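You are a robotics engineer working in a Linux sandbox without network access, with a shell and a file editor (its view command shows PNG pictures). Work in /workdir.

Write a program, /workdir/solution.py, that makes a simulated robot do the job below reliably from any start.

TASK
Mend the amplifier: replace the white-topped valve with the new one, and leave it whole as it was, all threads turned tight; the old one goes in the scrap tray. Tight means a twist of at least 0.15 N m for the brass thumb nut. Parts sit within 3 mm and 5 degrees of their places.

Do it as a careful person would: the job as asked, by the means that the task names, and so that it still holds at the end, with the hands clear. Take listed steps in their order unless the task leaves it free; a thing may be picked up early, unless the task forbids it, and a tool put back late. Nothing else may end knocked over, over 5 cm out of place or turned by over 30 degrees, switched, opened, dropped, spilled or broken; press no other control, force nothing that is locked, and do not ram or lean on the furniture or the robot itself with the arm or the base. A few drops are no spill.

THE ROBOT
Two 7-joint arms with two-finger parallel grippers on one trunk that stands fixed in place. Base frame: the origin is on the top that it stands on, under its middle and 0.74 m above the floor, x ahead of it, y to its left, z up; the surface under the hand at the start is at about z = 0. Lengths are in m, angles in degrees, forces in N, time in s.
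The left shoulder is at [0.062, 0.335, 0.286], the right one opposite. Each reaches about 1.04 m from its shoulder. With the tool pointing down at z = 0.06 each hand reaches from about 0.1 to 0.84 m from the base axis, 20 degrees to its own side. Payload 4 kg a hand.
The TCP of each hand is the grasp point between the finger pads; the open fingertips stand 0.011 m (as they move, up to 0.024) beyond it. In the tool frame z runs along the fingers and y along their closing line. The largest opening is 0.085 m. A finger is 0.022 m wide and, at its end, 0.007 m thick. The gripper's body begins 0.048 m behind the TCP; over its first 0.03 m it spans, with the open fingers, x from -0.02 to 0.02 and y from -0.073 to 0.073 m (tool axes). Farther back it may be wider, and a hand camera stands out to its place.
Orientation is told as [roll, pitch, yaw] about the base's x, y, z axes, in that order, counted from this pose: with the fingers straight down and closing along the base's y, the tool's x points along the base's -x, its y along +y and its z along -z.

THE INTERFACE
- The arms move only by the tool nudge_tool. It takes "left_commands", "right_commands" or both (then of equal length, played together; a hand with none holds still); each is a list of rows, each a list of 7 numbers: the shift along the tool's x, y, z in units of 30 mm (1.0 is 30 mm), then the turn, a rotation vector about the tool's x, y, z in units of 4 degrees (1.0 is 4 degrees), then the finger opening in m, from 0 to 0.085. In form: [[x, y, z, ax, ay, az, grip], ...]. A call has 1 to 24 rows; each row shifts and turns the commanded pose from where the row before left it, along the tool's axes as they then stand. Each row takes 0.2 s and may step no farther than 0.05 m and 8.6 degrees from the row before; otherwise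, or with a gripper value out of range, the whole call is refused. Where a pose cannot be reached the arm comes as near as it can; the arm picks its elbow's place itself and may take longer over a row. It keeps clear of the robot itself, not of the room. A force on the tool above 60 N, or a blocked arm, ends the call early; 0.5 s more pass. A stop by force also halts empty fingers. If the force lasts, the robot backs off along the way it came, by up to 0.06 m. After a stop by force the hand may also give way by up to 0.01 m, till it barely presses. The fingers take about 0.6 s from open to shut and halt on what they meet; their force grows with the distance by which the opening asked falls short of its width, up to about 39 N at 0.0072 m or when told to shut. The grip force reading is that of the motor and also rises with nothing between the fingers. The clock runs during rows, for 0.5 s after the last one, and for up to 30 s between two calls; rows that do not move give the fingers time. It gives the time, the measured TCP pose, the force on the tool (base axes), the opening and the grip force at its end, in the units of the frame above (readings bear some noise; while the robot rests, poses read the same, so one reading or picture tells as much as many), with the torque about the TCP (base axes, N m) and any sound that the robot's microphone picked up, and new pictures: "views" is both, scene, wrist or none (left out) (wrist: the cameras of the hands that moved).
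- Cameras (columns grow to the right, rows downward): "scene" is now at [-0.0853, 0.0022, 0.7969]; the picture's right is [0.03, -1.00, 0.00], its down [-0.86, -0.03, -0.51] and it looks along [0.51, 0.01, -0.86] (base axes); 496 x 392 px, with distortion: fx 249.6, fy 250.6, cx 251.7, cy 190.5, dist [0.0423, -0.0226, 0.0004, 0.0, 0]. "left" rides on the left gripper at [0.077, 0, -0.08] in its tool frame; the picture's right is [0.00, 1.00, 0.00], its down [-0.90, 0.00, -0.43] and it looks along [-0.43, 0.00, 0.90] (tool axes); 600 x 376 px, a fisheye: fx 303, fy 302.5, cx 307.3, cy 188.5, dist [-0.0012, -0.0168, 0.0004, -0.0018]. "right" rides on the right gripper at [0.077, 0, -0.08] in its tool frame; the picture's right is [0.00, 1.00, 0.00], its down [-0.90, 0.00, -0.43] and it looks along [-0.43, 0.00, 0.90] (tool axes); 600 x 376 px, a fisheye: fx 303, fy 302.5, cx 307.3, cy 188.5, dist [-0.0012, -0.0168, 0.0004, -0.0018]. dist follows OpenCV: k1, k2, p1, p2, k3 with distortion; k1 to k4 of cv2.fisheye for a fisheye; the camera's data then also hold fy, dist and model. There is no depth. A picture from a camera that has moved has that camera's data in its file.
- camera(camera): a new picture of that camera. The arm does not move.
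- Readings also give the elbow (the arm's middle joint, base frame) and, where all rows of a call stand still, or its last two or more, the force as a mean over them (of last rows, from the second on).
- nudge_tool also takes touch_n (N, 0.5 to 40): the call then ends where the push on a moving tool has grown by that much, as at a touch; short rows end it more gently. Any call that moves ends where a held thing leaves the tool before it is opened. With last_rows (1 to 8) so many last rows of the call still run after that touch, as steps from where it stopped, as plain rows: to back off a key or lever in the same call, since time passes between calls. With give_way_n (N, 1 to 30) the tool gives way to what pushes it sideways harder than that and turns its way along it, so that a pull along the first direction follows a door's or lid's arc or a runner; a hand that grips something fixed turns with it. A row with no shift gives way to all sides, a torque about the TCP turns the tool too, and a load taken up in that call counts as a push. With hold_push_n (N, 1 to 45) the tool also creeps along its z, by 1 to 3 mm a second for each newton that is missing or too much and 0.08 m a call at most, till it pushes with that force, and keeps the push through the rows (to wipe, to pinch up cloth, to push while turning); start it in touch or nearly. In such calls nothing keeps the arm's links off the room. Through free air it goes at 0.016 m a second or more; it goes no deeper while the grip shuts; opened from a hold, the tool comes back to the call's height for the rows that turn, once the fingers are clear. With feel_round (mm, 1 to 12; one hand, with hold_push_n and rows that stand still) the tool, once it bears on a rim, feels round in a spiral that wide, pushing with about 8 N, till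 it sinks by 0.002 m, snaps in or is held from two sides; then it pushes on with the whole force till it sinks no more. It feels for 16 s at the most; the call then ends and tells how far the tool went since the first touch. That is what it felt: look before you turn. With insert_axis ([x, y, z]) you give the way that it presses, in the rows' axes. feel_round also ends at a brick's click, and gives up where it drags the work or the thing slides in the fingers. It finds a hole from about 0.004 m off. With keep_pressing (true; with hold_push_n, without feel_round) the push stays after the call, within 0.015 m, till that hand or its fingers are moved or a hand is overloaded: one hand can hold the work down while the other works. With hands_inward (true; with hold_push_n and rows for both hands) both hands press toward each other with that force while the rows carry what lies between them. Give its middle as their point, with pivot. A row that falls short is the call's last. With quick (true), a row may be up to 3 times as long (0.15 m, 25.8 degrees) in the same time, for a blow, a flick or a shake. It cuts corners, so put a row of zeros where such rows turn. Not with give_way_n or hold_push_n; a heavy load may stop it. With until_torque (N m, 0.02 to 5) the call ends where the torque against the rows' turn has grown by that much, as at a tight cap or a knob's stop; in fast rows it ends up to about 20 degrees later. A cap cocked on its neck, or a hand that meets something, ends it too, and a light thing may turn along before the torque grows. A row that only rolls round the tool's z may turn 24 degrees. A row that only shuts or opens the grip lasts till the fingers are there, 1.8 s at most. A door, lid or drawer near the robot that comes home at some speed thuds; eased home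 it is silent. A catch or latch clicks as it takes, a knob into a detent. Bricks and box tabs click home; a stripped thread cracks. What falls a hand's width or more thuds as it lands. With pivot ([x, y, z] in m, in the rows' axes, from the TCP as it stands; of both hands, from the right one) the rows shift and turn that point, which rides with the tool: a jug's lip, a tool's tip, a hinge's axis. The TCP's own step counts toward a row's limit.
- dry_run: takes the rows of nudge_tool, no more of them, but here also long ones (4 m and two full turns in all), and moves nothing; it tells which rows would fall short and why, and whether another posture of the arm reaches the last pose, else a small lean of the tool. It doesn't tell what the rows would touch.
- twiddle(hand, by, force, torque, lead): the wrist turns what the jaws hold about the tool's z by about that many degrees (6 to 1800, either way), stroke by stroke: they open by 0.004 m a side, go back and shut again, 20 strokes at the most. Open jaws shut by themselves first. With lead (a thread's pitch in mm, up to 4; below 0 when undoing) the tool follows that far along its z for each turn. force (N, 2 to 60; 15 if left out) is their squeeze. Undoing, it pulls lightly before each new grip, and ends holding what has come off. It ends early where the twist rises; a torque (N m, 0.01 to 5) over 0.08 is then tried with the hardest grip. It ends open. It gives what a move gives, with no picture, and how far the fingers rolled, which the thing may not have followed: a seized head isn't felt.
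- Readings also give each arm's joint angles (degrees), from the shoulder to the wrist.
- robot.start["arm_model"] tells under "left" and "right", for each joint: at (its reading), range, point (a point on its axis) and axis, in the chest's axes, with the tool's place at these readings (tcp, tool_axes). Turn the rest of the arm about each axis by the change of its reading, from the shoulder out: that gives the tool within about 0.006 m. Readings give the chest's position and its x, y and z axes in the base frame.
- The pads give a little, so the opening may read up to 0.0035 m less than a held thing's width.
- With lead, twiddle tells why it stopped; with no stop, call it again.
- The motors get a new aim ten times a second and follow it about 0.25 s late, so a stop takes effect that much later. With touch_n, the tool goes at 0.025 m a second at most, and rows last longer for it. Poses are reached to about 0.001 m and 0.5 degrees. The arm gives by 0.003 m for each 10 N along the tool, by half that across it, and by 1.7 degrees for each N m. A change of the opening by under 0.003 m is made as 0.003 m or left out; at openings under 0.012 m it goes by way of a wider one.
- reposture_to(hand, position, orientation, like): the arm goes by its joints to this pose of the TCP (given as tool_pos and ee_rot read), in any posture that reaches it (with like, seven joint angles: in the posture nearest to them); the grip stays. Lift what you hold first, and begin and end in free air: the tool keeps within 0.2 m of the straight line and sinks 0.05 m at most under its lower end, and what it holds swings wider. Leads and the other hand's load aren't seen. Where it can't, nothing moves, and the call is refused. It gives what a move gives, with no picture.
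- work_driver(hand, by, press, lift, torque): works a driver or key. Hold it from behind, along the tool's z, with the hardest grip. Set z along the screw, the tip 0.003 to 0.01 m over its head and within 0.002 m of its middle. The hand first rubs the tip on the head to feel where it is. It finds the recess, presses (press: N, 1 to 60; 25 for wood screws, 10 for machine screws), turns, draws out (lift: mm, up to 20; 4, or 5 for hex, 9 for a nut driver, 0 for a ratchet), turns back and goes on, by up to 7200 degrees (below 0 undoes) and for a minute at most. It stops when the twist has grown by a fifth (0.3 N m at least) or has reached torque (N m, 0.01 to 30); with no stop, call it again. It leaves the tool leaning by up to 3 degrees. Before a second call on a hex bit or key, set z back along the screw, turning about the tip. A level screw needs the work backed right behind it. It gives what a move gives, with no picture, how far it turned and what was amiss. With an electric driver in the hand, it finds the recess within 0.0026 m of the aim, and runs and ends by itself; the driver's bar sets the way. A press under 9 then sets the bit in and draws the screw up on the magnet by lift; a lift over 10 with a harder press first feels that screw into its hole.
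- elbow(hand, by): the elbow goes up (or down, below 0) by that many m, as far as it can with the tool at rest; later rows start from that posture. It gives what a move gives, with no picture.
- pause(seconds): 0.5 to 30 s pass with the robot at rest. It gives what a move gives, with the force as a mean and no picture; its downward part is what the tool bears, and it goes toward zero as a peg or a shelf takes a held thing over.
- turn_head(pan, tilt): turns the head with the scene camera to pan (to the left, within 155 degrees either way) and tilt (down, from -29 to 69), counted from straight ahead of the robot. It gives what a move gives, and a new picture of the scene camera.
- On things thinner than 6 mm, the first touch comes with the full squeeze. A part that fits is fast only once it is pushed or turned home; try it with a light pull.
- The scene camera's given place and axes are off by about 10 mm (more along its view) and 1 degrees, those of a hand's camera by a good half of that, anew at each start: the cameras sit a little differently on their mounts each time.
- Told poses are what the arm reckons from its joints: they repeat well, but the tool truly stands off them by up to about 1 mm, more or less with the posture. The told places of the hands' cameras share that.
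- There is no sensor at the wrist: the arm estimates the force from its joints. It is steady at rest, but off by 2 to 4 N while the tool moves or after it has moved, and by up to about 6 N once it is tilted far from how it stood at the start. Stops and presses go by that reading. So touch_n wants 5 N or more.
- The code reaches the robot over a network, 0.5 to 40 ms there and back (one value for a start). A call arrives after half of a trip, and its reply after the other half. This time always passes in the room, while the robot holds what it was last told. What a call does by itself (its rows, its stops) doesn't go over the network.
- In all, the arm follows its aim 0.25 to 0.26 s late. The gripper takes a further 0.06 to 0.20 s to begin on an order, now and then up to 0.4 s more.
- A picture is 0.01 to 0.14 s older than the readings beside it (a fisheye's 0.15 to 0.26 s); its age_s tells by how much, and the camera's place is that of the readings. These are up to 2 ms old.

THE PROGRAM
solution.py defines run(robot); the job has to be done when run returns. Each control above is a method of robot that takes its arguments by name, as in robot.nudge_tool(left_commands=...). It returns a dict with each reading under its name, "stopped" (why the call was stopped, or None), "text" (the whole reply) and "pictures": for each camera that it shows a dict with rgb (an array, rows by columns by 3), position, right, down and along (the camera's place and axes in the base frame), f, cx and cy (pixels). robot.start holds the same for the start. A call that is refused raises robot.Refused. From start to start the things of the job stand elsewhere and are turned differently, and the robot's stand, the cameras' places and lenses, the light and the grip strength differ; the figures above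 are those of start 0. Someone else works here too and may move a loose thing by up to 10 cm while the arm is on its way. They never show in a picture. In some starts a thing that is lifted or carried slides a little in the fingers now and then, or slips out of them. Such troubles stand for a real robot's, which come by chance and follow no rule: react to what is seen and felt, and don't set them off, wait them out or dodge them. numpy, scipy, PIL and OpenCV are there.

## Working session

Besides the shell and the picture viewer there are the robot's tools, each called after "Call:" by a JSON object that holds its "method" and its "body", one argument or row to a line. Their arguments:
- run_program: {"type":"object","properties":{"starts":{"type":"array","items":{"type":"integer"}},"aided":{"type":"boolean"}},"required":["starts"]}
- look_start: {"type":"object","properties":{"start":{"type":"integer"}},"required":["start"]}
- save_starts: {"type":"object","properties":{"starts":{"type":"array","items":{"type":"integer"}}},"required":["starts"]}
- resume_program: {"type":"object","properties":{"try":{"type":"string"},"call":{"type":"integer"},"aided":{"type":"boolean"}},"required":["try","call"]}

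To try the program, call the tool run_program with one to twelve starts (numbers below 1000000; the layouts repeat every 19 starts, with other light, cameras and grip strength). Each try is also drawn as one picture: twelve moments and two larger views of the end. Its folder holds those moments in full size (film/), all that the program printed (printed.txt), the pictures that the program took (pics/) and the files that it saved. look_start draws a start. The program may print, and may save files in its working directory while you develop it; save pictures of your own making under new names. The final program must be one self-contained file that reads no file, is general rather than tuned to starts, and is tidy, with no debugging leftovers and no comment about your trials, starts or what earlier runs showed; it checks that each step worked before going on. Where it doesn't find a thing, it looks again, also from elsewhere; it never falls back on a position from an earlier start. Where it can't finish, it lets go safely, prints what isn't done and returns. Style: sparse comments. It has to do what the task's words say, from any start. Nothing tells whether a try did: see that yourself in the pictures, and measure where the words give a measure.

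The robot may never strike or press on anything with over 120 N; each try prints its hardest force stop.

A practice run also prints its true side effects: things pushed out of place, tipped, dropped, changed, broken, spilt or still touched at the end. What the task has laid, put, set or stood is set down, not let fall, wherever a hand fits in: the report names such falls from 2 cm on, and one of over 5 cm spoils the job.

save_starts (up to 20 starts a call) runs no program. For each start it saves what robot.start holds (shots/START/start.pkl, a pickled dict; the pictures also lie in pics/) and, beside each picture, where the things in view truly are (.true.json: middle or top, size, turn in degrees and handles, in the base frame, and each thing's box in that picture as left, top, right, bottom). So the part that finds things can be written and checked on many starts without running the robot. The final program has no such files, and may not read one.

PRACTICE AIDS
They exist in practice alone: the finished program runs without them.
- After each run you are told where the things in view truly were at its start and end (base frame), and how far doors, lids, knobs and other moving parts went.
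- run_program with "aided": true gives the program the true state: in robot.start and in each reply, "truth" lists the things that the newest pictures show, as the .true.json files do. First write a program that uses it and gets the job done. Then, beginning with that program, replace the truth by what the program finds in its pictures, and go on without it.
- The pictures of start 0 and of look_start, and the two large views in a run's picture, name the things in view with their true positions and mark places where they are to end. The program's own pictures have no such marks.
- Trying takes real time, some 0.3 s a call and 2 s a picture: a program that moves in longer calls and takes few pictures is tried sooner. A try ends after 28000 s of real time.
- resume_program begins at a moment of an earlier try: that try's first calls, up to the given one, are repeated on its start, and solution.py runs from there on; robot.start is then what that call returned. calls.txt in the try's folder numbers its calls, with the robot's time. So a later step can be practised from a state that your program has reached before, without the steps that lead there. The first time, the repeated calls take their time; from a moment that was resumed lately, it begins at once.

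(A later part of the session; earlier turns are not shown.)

```bash
cd /workdir && ls dev runs && wc -l dev/see.py dev/arm.py dev/job.py dev/wrap.py && cat dev/see.py
```

```text
dev:
arm.py
arm_nominal.py
base.py
data.py
e1.py
e10.py
e11.py
e12.py
e13.py
e2.py
e3.py
e4.py
e5.py
e6.py
e7.py
e8.py
e9.py
hist
job.py
job_nominal.py
kin.py
lg.sh
ls_truth.py
mk.sh
mont.py
off.py
rp.py
see.py
t1.py
t10.py
t11.py
t2.py
t3.py
t4.py
t5.py
t6.py
t7.py
t8.py
t9.py
view.py
wrap.py
x1.py

runs:
002_start0
003_start0
004_start0
005_start0
006_start0
007_start0
008_start0
009_start0
010_start0
012_start1
012_start13
012_start3
012_start4
012_start8
012_start9
013_start3
014_start0
014_start3
015_start3
016_start0
016_start3
017_start0
017_start3
018_start0
018_start1
018_start3
018_start8
019_start0
019_start1
019_start2
019_start3
020_start10
020_start11
020_start4
020_start5
020_start6
020_start7
020_start8
020_start9
021_start0
  502 dev/see.py
  279 dev/arm.py
  631 dev/job.py
   61 dev/wrap.py
 1473 total
import copy
import itertools
from collections import namedtuple

import cv2
import numpy as np
from scipy.spatial.transform import Rotation as Rot

X, Y, UP = np.eye(3)


# ---------------------------------------------------------------- geometry

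def unit(v):
    return v / np.linalg.norm(v, axis=-1, keepdims=True)


def rot(axis, deg):
    return Rot.from_rotvec(np.asarray(axis, float) * np.radians(deg)).as_matrix()


def wrap(deg, period=360.0):
    return (deg + period / 2) % period - period / 2


def heading(v):
    return np.degrees(np.arctan2(v[1], v[0]))


def axes(z, x):
    """The rotation with the given z axis whose x axis is nearest to x."""
    z = unit(np.asarray(z, float))
    y = unit(np.cross(z, x))
    return np.column_stack([np.cross(y, z), y, z])


def box(xs, ys, zs):
    return np.array([[x, y, z] for x in xs for y in ys for z in zs])


def lathe(*rings):
    a = np.linspace(0, 2 * np.pi, 36, endpoint=False)
    return np.vstack([np.column_stack([r * np.cos(a), r * np.sin(a), np.full_like(a, h)]) for h, r in rings])


def lattice(corners, step):
    low, high = corners.min(0), corners.max(0)
    return box(*(np.linspace(a, b, int(np.ceil((b - a) / step)) + 1) for a, b in zip(low, high)))


def finger_boxes(gap):
    half = gap / 2
    tip = 0.011 + 0.013 * np.sqrt(min(1.0, max(0.085 - gap, 0.0) / 0.053))
    spans = ((0.011, 0.008, tip, tip - 0.012), (0.011, 0.015, tip - 0.012, tip - 0.04),
             (0.02, min(0.04, 0.073 - half), tip - 0.04, -0.06))
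    return [box((-w, w), (s * half, s * (half + t)), (a, b)) for s in (-1, 1) for w, t, a, b in spans]


PALM = box((-0.02, 0.02), (-0.06, 0.06), (-0.048, -0.078))


# ---------------------------------------------------------------- colours

def ramp(x, zero, one):
    return np.clip((x - zero) / (one - zero), 0, 1)


def light(c):
    return c.mean(-1)


def ratio(c, a, b):
    return np.log((c[..., a] + 8) / (c[..., b] + 8))


def is_board(c):
    return ramp(ratio(c, 2, 0), 0.0, 0.12) * ramp(light(c), 190, 160)


def is_wood(c):
    return ramp(ratio(c, 1, 2), 0.14, 0.22) * ramp(light(c), 45, 65)


def is_red(c):
    return ramp(ratio(c, 0, 1), 0.22, 0.35) * ramp(ratio(c, 1, 2), 0.3, 0.2)


def is_brass(c):
    glare = ramp(c[..., :2].min(-1), 240, 250)
    return np.maximum(ramp(ratio(c, 1, 2), 0.38, 0.52) * ramp(c[..., 0], 25, 45), glare)


def is_part(c):
    return (1 - is_board(c)) * (1 - is_wood(c)) * (1 - is_red(c))


def is_ground(c):
    return 1 - is_part(c)


def is_dark(c):
    return is_part(c) * ramp(light(c), 110, 80)


def is_lit(c):
    return ramp(light(c), 60, 80)


def is_anything(c):
    return np.ones(c.shape[:-1])


# ---------------------------------------------------------------- pictures

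def sample(image, uv):
    flat = np.ascontiguousarray(uv.reshape(-1, 2), np.float32)
    n = len(flat)
    out = cv2.remap(image, np.resize(flat, (n // 1000 + 1, 1000, 2)), None, cv2.INTER_LINEAR)
    return out.reshape(-1, *image.shape[2:])[:n].reshape(*uv.shape[:-1], *image.shape[2:])


class Camera:
    """What is learnt of a camera: its offset from the told pose, and its colour balance."""

    def __init__(self, gain=np.ones(3, np.float32), spread=0.006):
        self.mount, self.gain, self.spread = np.zeros(6), gain, spread


class View:
    def __init__(self, picture, camera):
        self.camera, self.raw = camera, picture['rgb'].astype(np.float32)
        self.told_R = np.column_stack([picture[k] for k in ('right', 'down', 'along')])
        self.told_t = np.array(picture['position'])
        self.f = np.array([picture['f'], picture.get('fy', picture['f'])])
        self.c = np.array([picture['cx'], picture['cy']])
        self.dist, self.fisheye = np.array(picture['dist']), picture.get('model') == 'fisheye'
        rows, columns = np.indices(self.raw.shape[:2])
        lens = np.hypot(columns - self.c[0], rows - self.c[1]) < self.f[0] * (1.05 if self.fisheye else 2.0)
        self.open = cv2.erode(lens.astype(np.uint8), np.ones((5, 5)), borderValue=0)

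    @property
    def t(self):
        return self.told_t + self.told_R @ self.camera.mount[:3]

    @property
    def R(self):
        return self.told_R @ Rot.from_rotvec(self.camera.mount[3:]).as_matrix()

    def project(self, points):
        q = (points - self.t) @ self.R
        r = np.maximum(np.hypot(q[..., 0], q[..., 1]), 1e-9)
        angle, k = np.arctan2(r, q[..., 2]), self.dist
        if self.fisheye:
            a = np.minimum(angle, 1.4) ** 2
            bent = angle * (1 + a * (k[0] + a * (k[1] + a * (k[2] + a * k[3]))))
        else:
            slope = np.tan(np.minimum(angle, 1.2))
            a = np.minimum(slope, 1.3) ** 2
            bent = slope * (1 + a * (k[0] + a * (k[1] + a * k[4])))
        return q[..., :2] * (bent / r)[..., None] * self.f + self.c

    def colour(self, uv):
        raw = sample(self.raw, uv)
        return np.maximum(raw * self.camera.gain, raw * ramp(raw, 200, 248))

    def shows(self, uv):
        return sample(self.open, uv) > 0

    def hide(self, points):
        ahead = points[unit(points - self.t) @ self.R[:, 2] > 0.15]
        if len(ahead):
            hull = cv2.convexHull(np.round(self.project(ahead)).astype(np.int32))
            cv2.fillConvexPoly(self.open, hull, 0)
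            cv2.polylines(self.open, [hull], True, 0, 5)

    def seen_from(self, p, R, camera):
        """The same picture told in the frame (p, R), with another camera's unknowns."""
        view = copy.copy(self)
        view.told_t, view.told_R, view.camera = (self.t - p) @ R, R.T @ self.R, camera
        return view

    def without(self, things):
        view = copy.copy(self)
        view.open = self.open.copy()
        for thing in things:
            for part in thing.bulk:
                view.hide(thing.at(lattice(part, 0.025)))
        return view

    def hide_hand(self, p, R, gap):
        for part in finger_boxes(gap) + [PALM]:
            self.hide(p + lattice(part, 0.015) @ R.T)

    def plan(self, centre, radius, cell):
        """The picture laid out on the level plane round centre, x down the rows and y along them."""
        s = np.arange(-radius, radius + cell / 2, cell)
        grid = centre + np.stack(np.meshgrid(s, s, [0.0], indexing='ij'), -1)[:, :, 0]
        uv = self.project(grid)
        return grid, self.colour(uv), self.shows(uv)


def locate(view, likeness, centre, radius, core, size, cell=0.002, step=10):
    """The best place and yaw for an oblong that is like this over its core and unlike it beyond its size."""
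    reach = np.hypot(*size) / 2 + 0.012
    grid, colours, shown = view.plan(centre, radius + reach, cell)
    shown = shown.astype(np.float32)
    like = likeness(colours) * shown
    near = np.linalg.norm(grid - centre, axis=-1) <= radius
    s = np.arange(-int(reach / cell), int(reach / cell) + 1) * cell
    best = -1.0, centre, 0.0
    for yaw in np.arange(-90, 90, step):
        uv = np.abs(np.stack(np.meshgrid(s, s, indexing='ij'), -1) @ rot(UP, yaw)[:2, :2])
        inner = np.all(uv <= np.array(core) / 2, -1)
        ring = np.all(uv <= np.array(size) / 2 + 0.012, -1) & np.any(uv > np.array(size) / 2, -1)
        inside, outside = (cv2.filter2D(like, -1, k / k.sum()) / np.maximum(cv2.filter2D(shown, -1, k / k.sum()), least)
                           for k, least in ((inner, 0.75), (ring, 0.3)))
        score = near * (inside - outside)
        at = np.unravel_index(np.argmax(score), score.shape)
        if score[at] > best[0]:
            best = score[at], grid[at], yaw
    return best


# ---------------------------------------------------------------- outline fitting

def plain_tone(c):
    return c @ np.array([[1 / 3, 1, 0.5], [1 / 3, 0, -1], [1 / 3, -1, 0.5]], np.float32)


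def shadeless_tone(c):
    return np.stack([light(c), 80 * ratio(c, 0, 2)], -1)


class Solid:
    """A convex shape, with the tests for the colours just inside and just outside its outline."""

    def __init__(self, vertices, inner, outer, spacing, contrast=15, tone=plain_tone):
        self.vertices, self.spacing = vertices, spacing
        self.inner, self.outer, self.contrast, self.tone = inner, outer, contrast, tone

    def outline(self, eye):
        q = self.vertices - eye
        flat = q @ axes(q.mean(0), [0.6, 0.7, 0.01])
        flat = flat[:, :2] / np.maximum(flat[:, 2:], 1e-3)
        ring = self.vertices[cv2.convexHull(1000 * flat.astype(np.float32), returnPoints=False)[:, 0]]
        steps = np.roll(ring, -1, 0) - ring
        ends = np.cumsum(np.linalg.norm(steps, axis=1))
        s = np.arange(self.spacing / 2, ends[-1], self.spacing)
        i = np.searchsorted(ends, s)
        along = unit(steps[i])
        return ring[i] + steps[i] - along * (ends[i] - s)[:, None], along


class Thing:
    """A pose, with solids to see it by, boxes to keep clear of, and the ways in which a fit may move it."""

    def __init__(self, solids, p, R, free=(0, 1, 5), bulk=()):
        self.solids, self.p, self.R, self.free, self.bulk = solids, np.array(p, float), R, list(free), bulk

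    def at(self, local):
        return self.p + np.asarray(local) @ self.R.T

    def carried(self, p, R):
        return Thing(self.solids, p + R @ self.p, R @ self.R, self.free, self.bulk)

    def relative(self, p, R):
        return self.carried(-p @ R, R.T)

    def distance(self, points):
        local = (points - self.p) @ self.R
        out = np.array([np.maximum(b.min(0) - local, local - b.max(0)) for b in self.bulk])
        return (np.linalg.norm(np.maximum(out, 0), axis=-1) + np.minimum(out.max(-1), 0)).min(0)

    @property
    def middle(self):
        return self.at(self.bulk[0].mean(0))

    @property
    def yaw(self):
        return heading(self.R[:, 0])


SCALE = np.array([0.001] * 3 + [0.01] * 3)


def edges(view, thing, solid, reach):
    """Outline points of the solid, with the picture's edges within reach of them and the normals there."""
    local, along = solid.outline((view.t - thing.p) @ thing.R)
    uv = view.project(thing.at(local))
    tangent = unit(view.project(thing.at(local + 1e-4 * along)) - uv)
    normal = tangent[:, ::-1] * [1, -1]
    s = np.arange(-reach - 3, reach + 3.1, 0.5)
    strip = uv[:, None] + normal[:, None] * s[:, None]
    c = sum(view.colour(strip + k * tangent[:, None]) for k in (-1, 0, 1)) / 3
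    tone = solid.tone(c)
    step = np.linalg.norm(tone[:, 3:-7] + tone[:, 4:-6] - tone[:, 6:-4] - tone[:, 7:-3], axis=-1) / 2
    a, b, d = step[:, :-2], step[:, 1:-1], step[:, 2:]
    fitting = (solid.inner(c[:, 1:-11]) > 0.5) & (solid.outer(c[:, 11:-1]) > 0.5) & view.shows(strip[:, 6:-6])
    strength = b * fitting * (b >= a) * (b >= d)
    best = np.arange(len(uv)), np.argmax(strength, 1)
    shift = s[6 + best[1]] + 0.25 * (d - a)[best] / np.maximum((2 * b - a - d)[best], 1e-3)
    ok = strength[best] > solid.contrast
    return local[ok], (uv + normal * shift[:, None])[ok], normal[ok]


def fit(views, things, reaches=(8, 4, 2.5, 2.5), camera=None):
    """Moves the things, and the camera if given, onto the edges; returns how many edge points bear out each solid."""
    def misses(step):
        rest = step
        for t, (p, R) in zip(things, poses):
            d = np.zeros(6)
            d[t.free], rest = rest[:len(t.free)] * SCALE[t.free], rest[len(t.free):]
            t.p, t.R = p + d[:3], Rot.from_rotvec(d[3:]).as_matrix() @ R
        if camera:
            camera.mount = mount + rest * SCALE
        gaps = [np.sum((v.project(t.at(local)) - found) * normal, 1) for v, t, _, local, found, normal in marks]
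        return np.concatenate(gaps + ([camera.mount / camera.spread] if camera else []))

    count = sum(len(t.free) for t in things) + 6 * bool(camera)
    for reach in reaches:
        marks = [(v, t, s, *edges(v, t, s, reach)) for v in views for t in things for s in t.solids]
        poses, mount = [(t.p, t.R) for t in things], camera and camera.mount
        n = sum(len(mark[3]) for mark in marks)
        miss, step = misses(np.zeros(count)), np.zeros(count)
        slopes = np.column_stack([(misses(0.01 * e) - miss) / 0.01 for e in np.eye(count)])
        weight = np.full(len(miss), 0.2)
        for width in np.geomspace(reach, reach / 5, 8):
            weight[:n] = 1 / (1 + ((miss + slopes @ step)[:n] / width) ** 2)
            weighed = slopes.T * weight
            step = -np.linalg.solve(weighed @ slopes + 0.05 * np.eye(count), weighed @ miss)
        near = iter(np.abs(misses(step)) < 1)
    support = {s: 0 for t in things for s in t.solids}
    for _, _, solid, local, _, _ in marks:
        support[solid] += sum(int(next(near)) for _ in local)
    return support


def borne_out(view, thing):
    """The share of the thing's outline, as far as it is in view, that lies on edges of the picture."""
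    outline = np.vstack([solid.outline((view.t - thing.p) @ thing.R)[0] for solid in thing.solids])
    shown = max(view.shows(view.project(thing.at(outline))).sum(), len(outline) / 3)
    return sum(len(edges(view, thing, solid, 1.5)[0]) for solid in thing.solids) / shown


# ---------------------------------------------------------------- the things of the job

BOARD_TOP, CHASSIS_TOP, CAGE_TOP, STUD_TOP, TRAY_FLOOR, TRAY_RIM = 0.009, 0.065, 0.145, 0.159, 0.013, 0.033
NUT_WIDTH, NUT_HEIGHT, NUT_PITCH, NUT_TURNS = 0.0252, 0.013, 0.0008, 6.0
CAGE_WIDTH, CAGE_HEIGHT = 0.05, 0.08
BASE_WIDTH, GLASS_WIDTH, VALVE_LENGTH, VALVE_SEAT, SOCKET_SPACING = 0.032, 0.0287, 0.083, 0.055, 0.068
VALVE_MIDDLE = 0.04

BOARD = Solid(box((-0.13, 0.13), (-0.28, 0.28), (0, BOARD_TOP)), is_board, is_wood, 0.012)
CHASSIS = Solid(box((-0.0415, 0.1096), (-0.116, 0.116), (0.02, CHASSIS_TOP)), is_red, is_board, 0.006)
PANEL = Solid(box((-0.0415, -0.02), (-0.105, 0.105), (0.056,)), is_red, is_wood, 0.008)
NUT = Solid(lathe((NUT_HEIGHT, 0.0124)), is_brass, is_anything, 0.002, 30)
CAGE = Solid(box((-0.025, 0.025), (-0.059, 0.059), (0, CAGE_HEIGHT)), is_part, is_ground, 0.003, 10)
TRAY = Solid(box((-0.0435, 0.0435), (-0.061, 0.061), (TRAY_RIM,)), is_anything, is_ground, 0.004, 25)
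DOME = [(0.0687 + 0.0143 * np.sin(a), 0.0143 * np.cos(a)) for a in np.linspace(0, 1.5, 6)]
BASE = Solid(lathe((0.014, 0.016), (0.034, 0.016)), is_dark, is_ground, 0.0015, 7, shadeless_tone)
PINS = Solid(lathe((0.003, 0.0098), (0.014, 0.0098)), is_part, is_ground, 0.002, 7, shadeless_tone)
GLASS = Solid(lathe((0.034, 0.0143), *DOME), lambda c: 1 - is_board(c), is_ground, 0.002, 7, shadeless_tone)
RAISED_BASE = Solid(BASE.vertices, lambda c: 1 - is_lit(c), is_lit, 0.001, 20)
SPIGOT = Solid(lathe((0, 0.003), (0.002, 0.004), (0.014, 0.004)), lambda c: 1 - is_lit(c), is_lit, 0.001, 20)


def new_board(p, yaw):
    return Thing([BOARD], np.r_[p[:2], 0], rot(UP, yaw), bulk=[BOARD.vertices])


def new_amplifier(p, yaw):
    """Its origin is under the stud and its x axis points away from the knobs."""
    return Thing([CHASSIS, PANEL], np.r_[p[:2], 0], rot(UP, yaw),
                 bulk=[box((-0.053, 0.11), (-0.115, 0.115), (0, CHASSIS_TOP)),
                       box((-0.025, 0.025), (-0.059, 0.059), (0, STUD_TOP)),
                       box((0.035, 0.108), (-0.11, 0.11), (0, 0.135))])


def new_nut(p):
    return Thing([NUT], p, np.eye(3), (0, 1), [lathe((0, NUT_WIDTH / 2), (NUT_HEIGHT, NUT_WIDTH / 2))])


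def new_cage(p, yaw):
    return Thing([CAGE], p, rot(UP, yaw), bulk=[CAGE.vertices])


def new_tray(p, yaw):
    return Thing([TRAY], np.r_[p[:2], 0], rot(UP, yaw), bulk=[box((-0.0425, 0.0425), (-0.06, 0.06), (0, TRAY_RIM))])


def new_valve(p, R):
    """Its origin is the spigot's tip, its z axis points to the dome and its x axis to the key, once that is known."""
    return Thing([PINS, BASE, GLASS], p, R, range(6), [box((-0.016, 0.016), (-0.016, 0.016), (0, VALVE_LENGTH))])


def balance(camera, views, board):
    """Sets the camera's gain from the colours on the two sides of the board's edge."""
    marks = [(v, *edges(v, board, BOARD, 2.5)[1:]) for v in views]
    inner, outer = (np.median(np.vstack([v.colour(uv + k * n) for v, uv, n in marks]), 0) for k in (-6, 6))
    camera.gain = camera.gain * (np.array([115, 114, 103]) / np.sqrt(inner * outer)).astype(np.float32)


def spot_board(view):
    def is_bluish(c):
        return ramp(ratio(c, 2, 0), -0.2, -0.05) * ramp(light(c), 150, 120)

    score, p, yaw = locate(view, is_bluish, np.array([0.35, 0, BOARD_TOP]), 0.45, (0.26, 0.56), (0.26, 0.56), 0.006, 4)
    return new_board(p, yaw) if score > 0.3 else None


def spot_amplifier(view, near, yaw):
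    centre = np.r_[near[:2], CHASSIS_TOP]
    score, p, found = locate(view, is_red, centre, 0.16, (0.15, 0.23), (0.154, 0.234), 0.003, 3)
    yaw += wrap(found - yaw, 180)
    return new_amplifier(p - rot(UP, yaw) @ X * 0.034, yaw) if score > 0.15 else None


def spot_nut(view, near, board, amp):
    for floor, under in ((CAGE_TOP, amp), (CHASSIS_TOP, amp), (BOARD_TOP, board), (0, None)):
        score, p, _ = locate(view, is_brass, np.r_[near[:2], floor + NUT_HEIGHT], 0.2, (0.017, 0.017), (0.034, 0.034), step=45)
        p = np.r_[p[:2], floor]
        if score > 0.55 and (not under or under.distance(p[None] - 0.002 * UP) < 0):
            return new_nut(p)
    return None


def spot_cage(view, near):
    score, p, yaw = locate(view, is_part, np.r_[near[:2], 0.05], 0.2, (0.045, 0.11), (0.095, 0.16), 0.003, 6)
    return new_cage(np.r_[p[:2], BOARD_TOP], yaw) if score > 0.55 else None


def spot_tray(view, near):
    score, p, yaw = locate(view, is_part, np.r_[near[:2], 0.027], 0.25, (0.08, 0.115), (0.09, 0.125), 0.003, 5)
    return new_tray(p, yaw) if score > 0.45 else None


def settle(valve, board):
    """Lays the valve down as it would rest on the board, the bench or the step between them."""
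    h = np.r_[0.003, np.linspace(0.014, 0.074, 31)]
    radius = np.where(h < 0.01, 0.0098, np.where(h < 0.0341, 0.016, 0.0143))
    under = valve.at(h[:, None] * UP) * [1, 1, 0] + BOARD_TOP * UP
    lowest = radius + BOARD_TOP * (board.distance(under) < 0.001)
    height, slope = min(((lowest - s * (h - VALVE_MIDDLE)).max(), s) for s in np.linspace(-0.3, 0.3, 61))
    middle = np.r_[valve.at(VALVE_MIDDLE * UP)[:2], height]
    valve.R = axes(unit(valve.R[:, 2] * [1, 1, 0]) + slope * UP, UP)
    valve.p = middle - VALVE_MIDDLE * valve.R[:, 2]


def brownness(views, valve, low, high):
    rings = lathe(*((h, 0.015) for h in np.linspace(low, high, 6)))
    normals = unit(rings * [1, 1, 0]) @ valve.R.T
    seen = [v.colour(v.project(valve.at(rings[normals @ unit(v.t - valve.p) > 0.3]))) for v in views]
    return np.median(ratio(np.vstack(seen), 0, 1))


def fit_lying_valve(views, middle, axis, board):
    """Fits it either way round; the brown base tells which is right."""
    options = []
    for way in (axis, -axis):
        valve = new_valve(middle - VALVE_MIDDLE * way, axes(way, UP))
        valve.free = [0, 1, 5]
        for reaches in ((12, 8), (5, 3), (2.5,)):
            settle(valve, board)
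            support = fit(views, [valve], reaches)
        lead = brownness(views, valve, 0.016, 0.032) - brownness(views, valve, 0.04, 0.07)
        options.append((lead + 0.002 * support[BASE] / len(views), sum(support.values()), valve))
    _, support, valve = max(options, key=lambda option: option[0])
    return valve if support > 25 * len(views) else None


def spot_valve(view, near, board):
    score, p, yaw = locate(view, is_dark, np.r_[near[:2], 0.021], 0.22, (0.064, 0.016), (0.095, 0.04))
    return fit_lying_valve([view], p, rot(UP, yaw) @ X, board) if score > 0.75 else None


def top_level(views, valve):
    """How light the valve's dome is."""
    rings = lathe(*DOME[1:])
    normals = unit(rings - DOME[0][0] * UP) @ valve.R.T
    seen = [v.colour(v.project(valve.at(rings[normals @ unit(v.t - valve.p) > 0.3]))) for v in views]
    return np.median(light(np.vstack(seen)))


def stripe_angle(views, valve):
    """Where the white stripe that marks the key runs, in degrees from the valve's x axis; None if it is not seen."""
    angles = np.arange(0, 360, 2)
    normals = np.array([rot(UP, a) @ X for a in angles])
    points = valve.at(0.016 * normals[:, None] + np.linspace(0.018, 0.031, 8)[:, None] * UP)
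    best = 45, None
    for view in views:
        uv = view.project(points)
        level = np.percentile(light(view.colour(uv)), 30, axis=1)
        level = (np.roll(level, 1) + level + np.roll(level, -1)) / 3
        facing = np.sum(normals @ valve.R.T * unit(view.t - points[:, 0]), 1)
        ridge = level - np.maximum(np.roll(level, 7), np.roll(level, -7))
        ridge *= (facing > 0.45) * (view.shows(uv).mean(1) > 0.7)
        note('ridge', ridge.max())
        if ridge.max() > best[0]:
            around = np.arange(-5, 6)
            weight = np.maximum(ridge[(np.argmax(ridge) + around) % len(angles)] - ridge.max() / 2, 0)
            best = ridge.max(), angles[np.argmax(ridge)] + 2 * (weight @ around) / weight.sum()
    return best[1]
```

```bash
cd /workdir && cat dev/arm.py
```

```text
# ---------------------------------------------------------------- arms

DOWN = np.diag([-1.0, 1.0, -1.0])
WIDE = 0.085
HAND_LENGTH, UPPER_ARM, FOREARM = 0.3095, 0.4208, 0.3143
READY, PARKED = [50, -3, 0, 108, 0, 75], [20, -28, 0, 48, 0, 105]

Load = namedtuple('Load', 'name thing width')


class Trouble(Exception):
    pass


def require(condition, complaint):
    if not condition:
        raise Trouble(complaint)


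def turn_between(A, B):
    return Rot.from_matrix(A.T @ B).as_rotvec(degrees=True)


def angle_between(A, B):
    return np.linalg.norm(turn_between(A, B))


class Chain:
    def __init__(self, model, origin, chest_axes):
        chest = np.array(chest_axes).T
        self.at, self.limit = np.array(model['at']), np.array(model['range'])
        self.point = np.array(model['point']) @ chest.T + origin
        self.axis = unit(np.array(model['axis']) @ chest.T)
        self.tcp, self.tool = chest @ model['tcp'] + origin, chest @ np.array(model['tool_axes']).T
        self.shoulder = self.point[1]
        self.roll_sign = np.sign(self.axis[6] @ self.tool[:, 2])

    def forward(self, q):
        R, t, points, directions = np.eye(3), np.zeros(3), [], []
        turns = Rot.from_rotvec(self.axis * np.radians(q - self.at)[:, None]).as_matrix()
        for p, a, T in zip(self.point, self.axis, turns):
            points.append(R @ p + t)
            directions.append(R @ a)
            R, t = R @ T, t + R @ (p - T @ p)
        return R @ self.tcp + t, R @ self.tool, np.array(points), np.array(directions)

    def posture(self, p, R):
        """The elbow-up joint angles nearest to the pose, and their ease: below 0 out of reach, 1 well within it."""
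        w = p - HAND_LENGTH * R[:, 2] - self.shoulder
        span = np.linalg.norm(w)
        d = np.clip(span, 0.26, 0.722)
        lean = np.arccos(w[2] / span) - np.arccos((UPPER_ARM**2 + d * d - FOREARM**2) / (2 * UPPER_ARM * d))
        bend = np.pi - np.arccos((UPPER_ARM**2 + FOREARM**2 - d * d) / (2 * UPPER_ARM * FOREARM))
        q = np.array([heading(w) * np.sign(self.axis[0, 2]), np.degrees(lean), 0, np.degrees(bend), 0, 0, 0])
        _, straight, _, a = self.forward(q)
        B = np.column_stack([a[4], a[5], np.cross(a[4], a[5])])
        q[4:] = Rot.from_matrix(B.T @ R @ straight.T @ B).as_euler('XYX', degrees=True) * [1, 1, np.sign(a[4] @ a[6])]
        return q, min(1, (0.722 - span) / 0.04, (span - 0.26) / 0.04, (150 - abs(q[4])) / 30,
                      (q[5] - 8) / 15, (113 - q[5]) / 15, (168 - abs(q[6])) / 35)


class Link:
    def __init__(self, robot):
        self.robot, self.state, self.snaps = robot, dict(robot.start), 0
        self.arms = Arm(self, 'left'), Arm(self, 'right')

    def call(self, name, **arguments):
        try:
            reply = getattr(self.robot, name)(**arguments)
        except self.robot.Refused as refusal:
            raise Trouble(f'{name} was refused: {refusal}') from None
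        self.state.update(reply)
        self.snaps += any(line.startswith('heard') and 'snap' in line for line in reply['text'].splitlines())
        for arm in self.arms:
            if arm.load and not arm.holding:
                raise Trouble(f'the {arm.load.name} slipped out of the {arm.side} hand')
        return reply


class Arm:
    def __init__(self, link, side):
        start = link.state
        self.link, self.side, self.camera = link, side, Camera()
        self.chain = Chain(start['arm_model'][side], np.array(start['chest position']), start['chest axes'])
        self.grip, self.load = WIDE, None
        self.sync()

    def read(self, name):
        return np.array(self.link.state[f'{self.side}_{name}'])

    @property
    def p(self):
        return self.read('tool_pos')

    @property
    def R(self):
        return Rot.from_euler('xyz', self.read('ee_rot'), degrees=True).as_matrix() @ DOWN

    @property
    def q(self):
        return self.read('joint angles')

    @property
    def gap(self):
        return float(self.read('finger_gap'))

    @property
    def parked(self):
        return self.p[2] > 0.6

    @property
    def holding(self):
        return self.load is not None and self.gap > self.load.width - 0.008

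    @property
    def carried(self):
        return self.load.thing.carried(self.p, self.R)

    def placing(self, place):
        """The hand's pose with its load at that place."""
        R = place.R @ self.load.thing.R.T
        return place.p - R @ self.load.thing.p, R

    def sync(self):
        self.aim_p, self.aim_R = self.p, self.R

    def ease(self, p, R):
        return self.chain.posture(p, R)[1]

    def rolled(self, p, R, wrist):
        """R rolled about the fingers so that the last joint stands at this angle."""
        return R @ rot(UP, (wrist - self.chain.posture(p, R)[0][6]) * self.chain.roll_sign)

    def leaned(self, p, R):
        """R leaned toward or away from the shoulder by as little as brings p within reach."""
        across = unit(np.cross(p - self.chain.shoulder, UP))
        options = [rot(across, sign * deg) @ R for deg in range(0, 45, 4) for sign in (1, -1)]
        return next((T for T in options if self.ease(p, T) > 0.2), R)

    def upright(self, p, wrist=0.0):
        return self.rolled(p, self.leaned(p, self.rolled(p, DOWN, 0.0)), wrist)

    def follow(self, poses, **options):
        """Runs the tool through the poses; returns why it stopped, or None."""
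        for first in range(0, len(poses), 24):
            rows = []
            for p, R in poses[first:first + 24]:
                step = np.r_[self.aim_R.T @ (p - self.aim_p) / 0.03, turn_between(self.aim_R, R) / 4, self.grip]
                rows.append(step.tolist())
                self.aim_p, self.aim_R = p, R
            stopped = self.link.call('nudge_tool', **{f'{self.side}_commands': rows}, **options)['stopped']
            if stopped or 'hold_push_n' in options:
                self.sync()
            if stopped:
                return stopped
        return None

    def line(self, p, R=None, step=0.04, **options):
        turn = turn_between(self.aim_R, self.aim_R if R is None else R)
        n = int(max(np.linalg.norm(p - self.aim_p) / step, np.linalg.norm(turn) / 8.4)) + 1
        shares = np.arange(1, n + 1) / n
        return self.follow([(self.aim_p + s * (p - self.aim_p), self.aim_R @ rot(turn, s)) for s in shares], **options)

    def arrive(self, p, R, within):
        for _ in range(3):
            if np.linalg.norm(self.p - p) < within and angle_between(self.R, R) < 600 * within:
                return
            self.sync()
            if self.line(p, R):
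                break
        if np.linalg.norm(self.p - p) > within + 0.002 or angle_between(self.R, R) > 600 * within + 1:
            self.sync()
            raise Trouble(f'the {self.side} hand did not get where it was sent')

    def move(self, p, R=None, step=0.04, within=0.003):
        R = self.aim_R if R is None else R
        stopped = self.line(p, R, step)
        require(not stopped, stopped)
        self.arrive(p, R, within)

    def path(self, p, R):
        """Poses along the straight line to p, turning the way that the wrist joints allow."""
        start, goal = self.chain.posture(self.aim_p, self.aim_R)[0], self.chain.posture(p, R)[0]
        start[4:] = self.q[4:] + wrap(start[4:] - self.q[4:])
        turns = [self.chain.forward(q)[1] for q in np.linspace(start, goal, 21)]
        fastest = 20 * max(angle_between(A, B) for A, B in zip(turns, turns[1:]))
        n = int(max(np.linalg.norm(p - self.aim_p) / 0.04, fastest / 7.8)) + 1
        places, postures = np.linspace(self.aim_p, p, n + 1)[1:], np.linspace(start, goal, n + 1)[1:]
        return [(at, self.chain.forward(q)[1]) for at, q in zip(places, postures)]

    def travel(self, p, R, within=0.003):
        stopped = self.follow(self.path(p, R))
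        require(not stopped, stopped)
        self.arrive(p, R, within)

    def swing(self, joints, wrist):
        """Goes by the joints into the posture."""
        q = np.r_[joints, np.clip(wrist, -150, 150)]
        p, R = self.chain.forward(q)[:2]
        angles = Rot.from_matrix(R @ DOWN).as_euler('xyz', degrees=True)
        stopped = self.link.call('reposture_to', hand=self.side, position=p.tolist(), orientation=angles.tolist(),
                                 like=q.tolist())['stopped']
        self.sync()
        require(not stopped, stopped)

    def rise(self, z):
        if self.aim_p[2] < z - 0.004:
            p = np.r_[self.aim_p[:2], z]
            self.move(p, self.leaned(p, self.aim_R), step=0.025, within=0.01)

    def cross(self, p, R, z=0.21, within=0.003):
        """Goes up, over at no less than z, and down to the pose."""
        above = np.r_[p[:2], max(z, p[2])]
        over = above, self.leaned(above, R)
        goal = self.chain.posture(above + 0.04 * UP, self.leaned(above + 0.04 * UP, R))[0]
        if self.parked:
            self.swing(READY, self.q[6] + np.clip(goal[6] - self.q[6], -60, 60))
        self.rise(z)
        if abs(self.q[2]) > 80 or min(self.ease(*pose) for pose in self.path(*over)) < 0:
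            self.rise(z + 0.04)
            self.swing(goal[:6], goal[6])
        if p[2] < z:
            self.travel(*over, within=0.02)
        self.travel(p, R, within)

    def park(self):
        if not self.parked:
            self.rise(0.26)
            self.swing(READY, self.q[6])
            self.swing(PARKED, self.q[6])

    def wait(self, rows=1, **options):
        return self.follow([(self.aim_p, self.aim_R)] * rows, **options)

    def spin(self, deg, advance=0.0, **options):
        n = int(abs(deg) / 11.7) + 1
        p, R = self.aim_p, self.aim_R
        return self.follow([(p + s * advance * R[:, 2], R @ rot(UP, s * deg)) for s in np.arange(1, n + 1) / n], **options)

    def feel(self, p, step=0.002, force=7):
        """Goes toward p till something is touched, and tells whether it was."""
        for attempt in range(5):
            before = self.p
            if not self.line(p, step=step, touch_n=force):
                return False
            if attempt and np.linalg.norm(self.p - before) < 0.0015:
                break
        return True

    def open(self, gap):
        self.load = None
        if self.grip != gap:
            self.grip = gap
            self.wait()

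    def shut(self, width):
        self.grip = 0.0
        self.wait()
        require(abs(self.gap - width) < 0.003, f'the {self.side} hand shut to {self.gap:.4f} m instead of {width} m')

    def take(self, name, thing, width):
        """Shuts on the thing, which the jaws centre and square up between them."""
        self.shut(width)
        held = thing.relative(self.p, self.R)
        held.p[1], held.R = 0.0, axes(held.R[:, 2] * [1, 0, 1], held.R[:, 0])
        self.load = Load(name, held, width)

    def back_off(self, by, step=0.015):
        self.move(self.aim_p - by * self.aim_R[:, 2], step=step, within=0.01)

    def picture(self):
        return View(self.link.call('camera', camera=self.side)['pictures'][self.side], self.camera)

    def look(self):
        view = self.picture()
        view.hide_hand(self.p, self.R, self.gap)
        return view.without([self.carried]) if self.load else view
```

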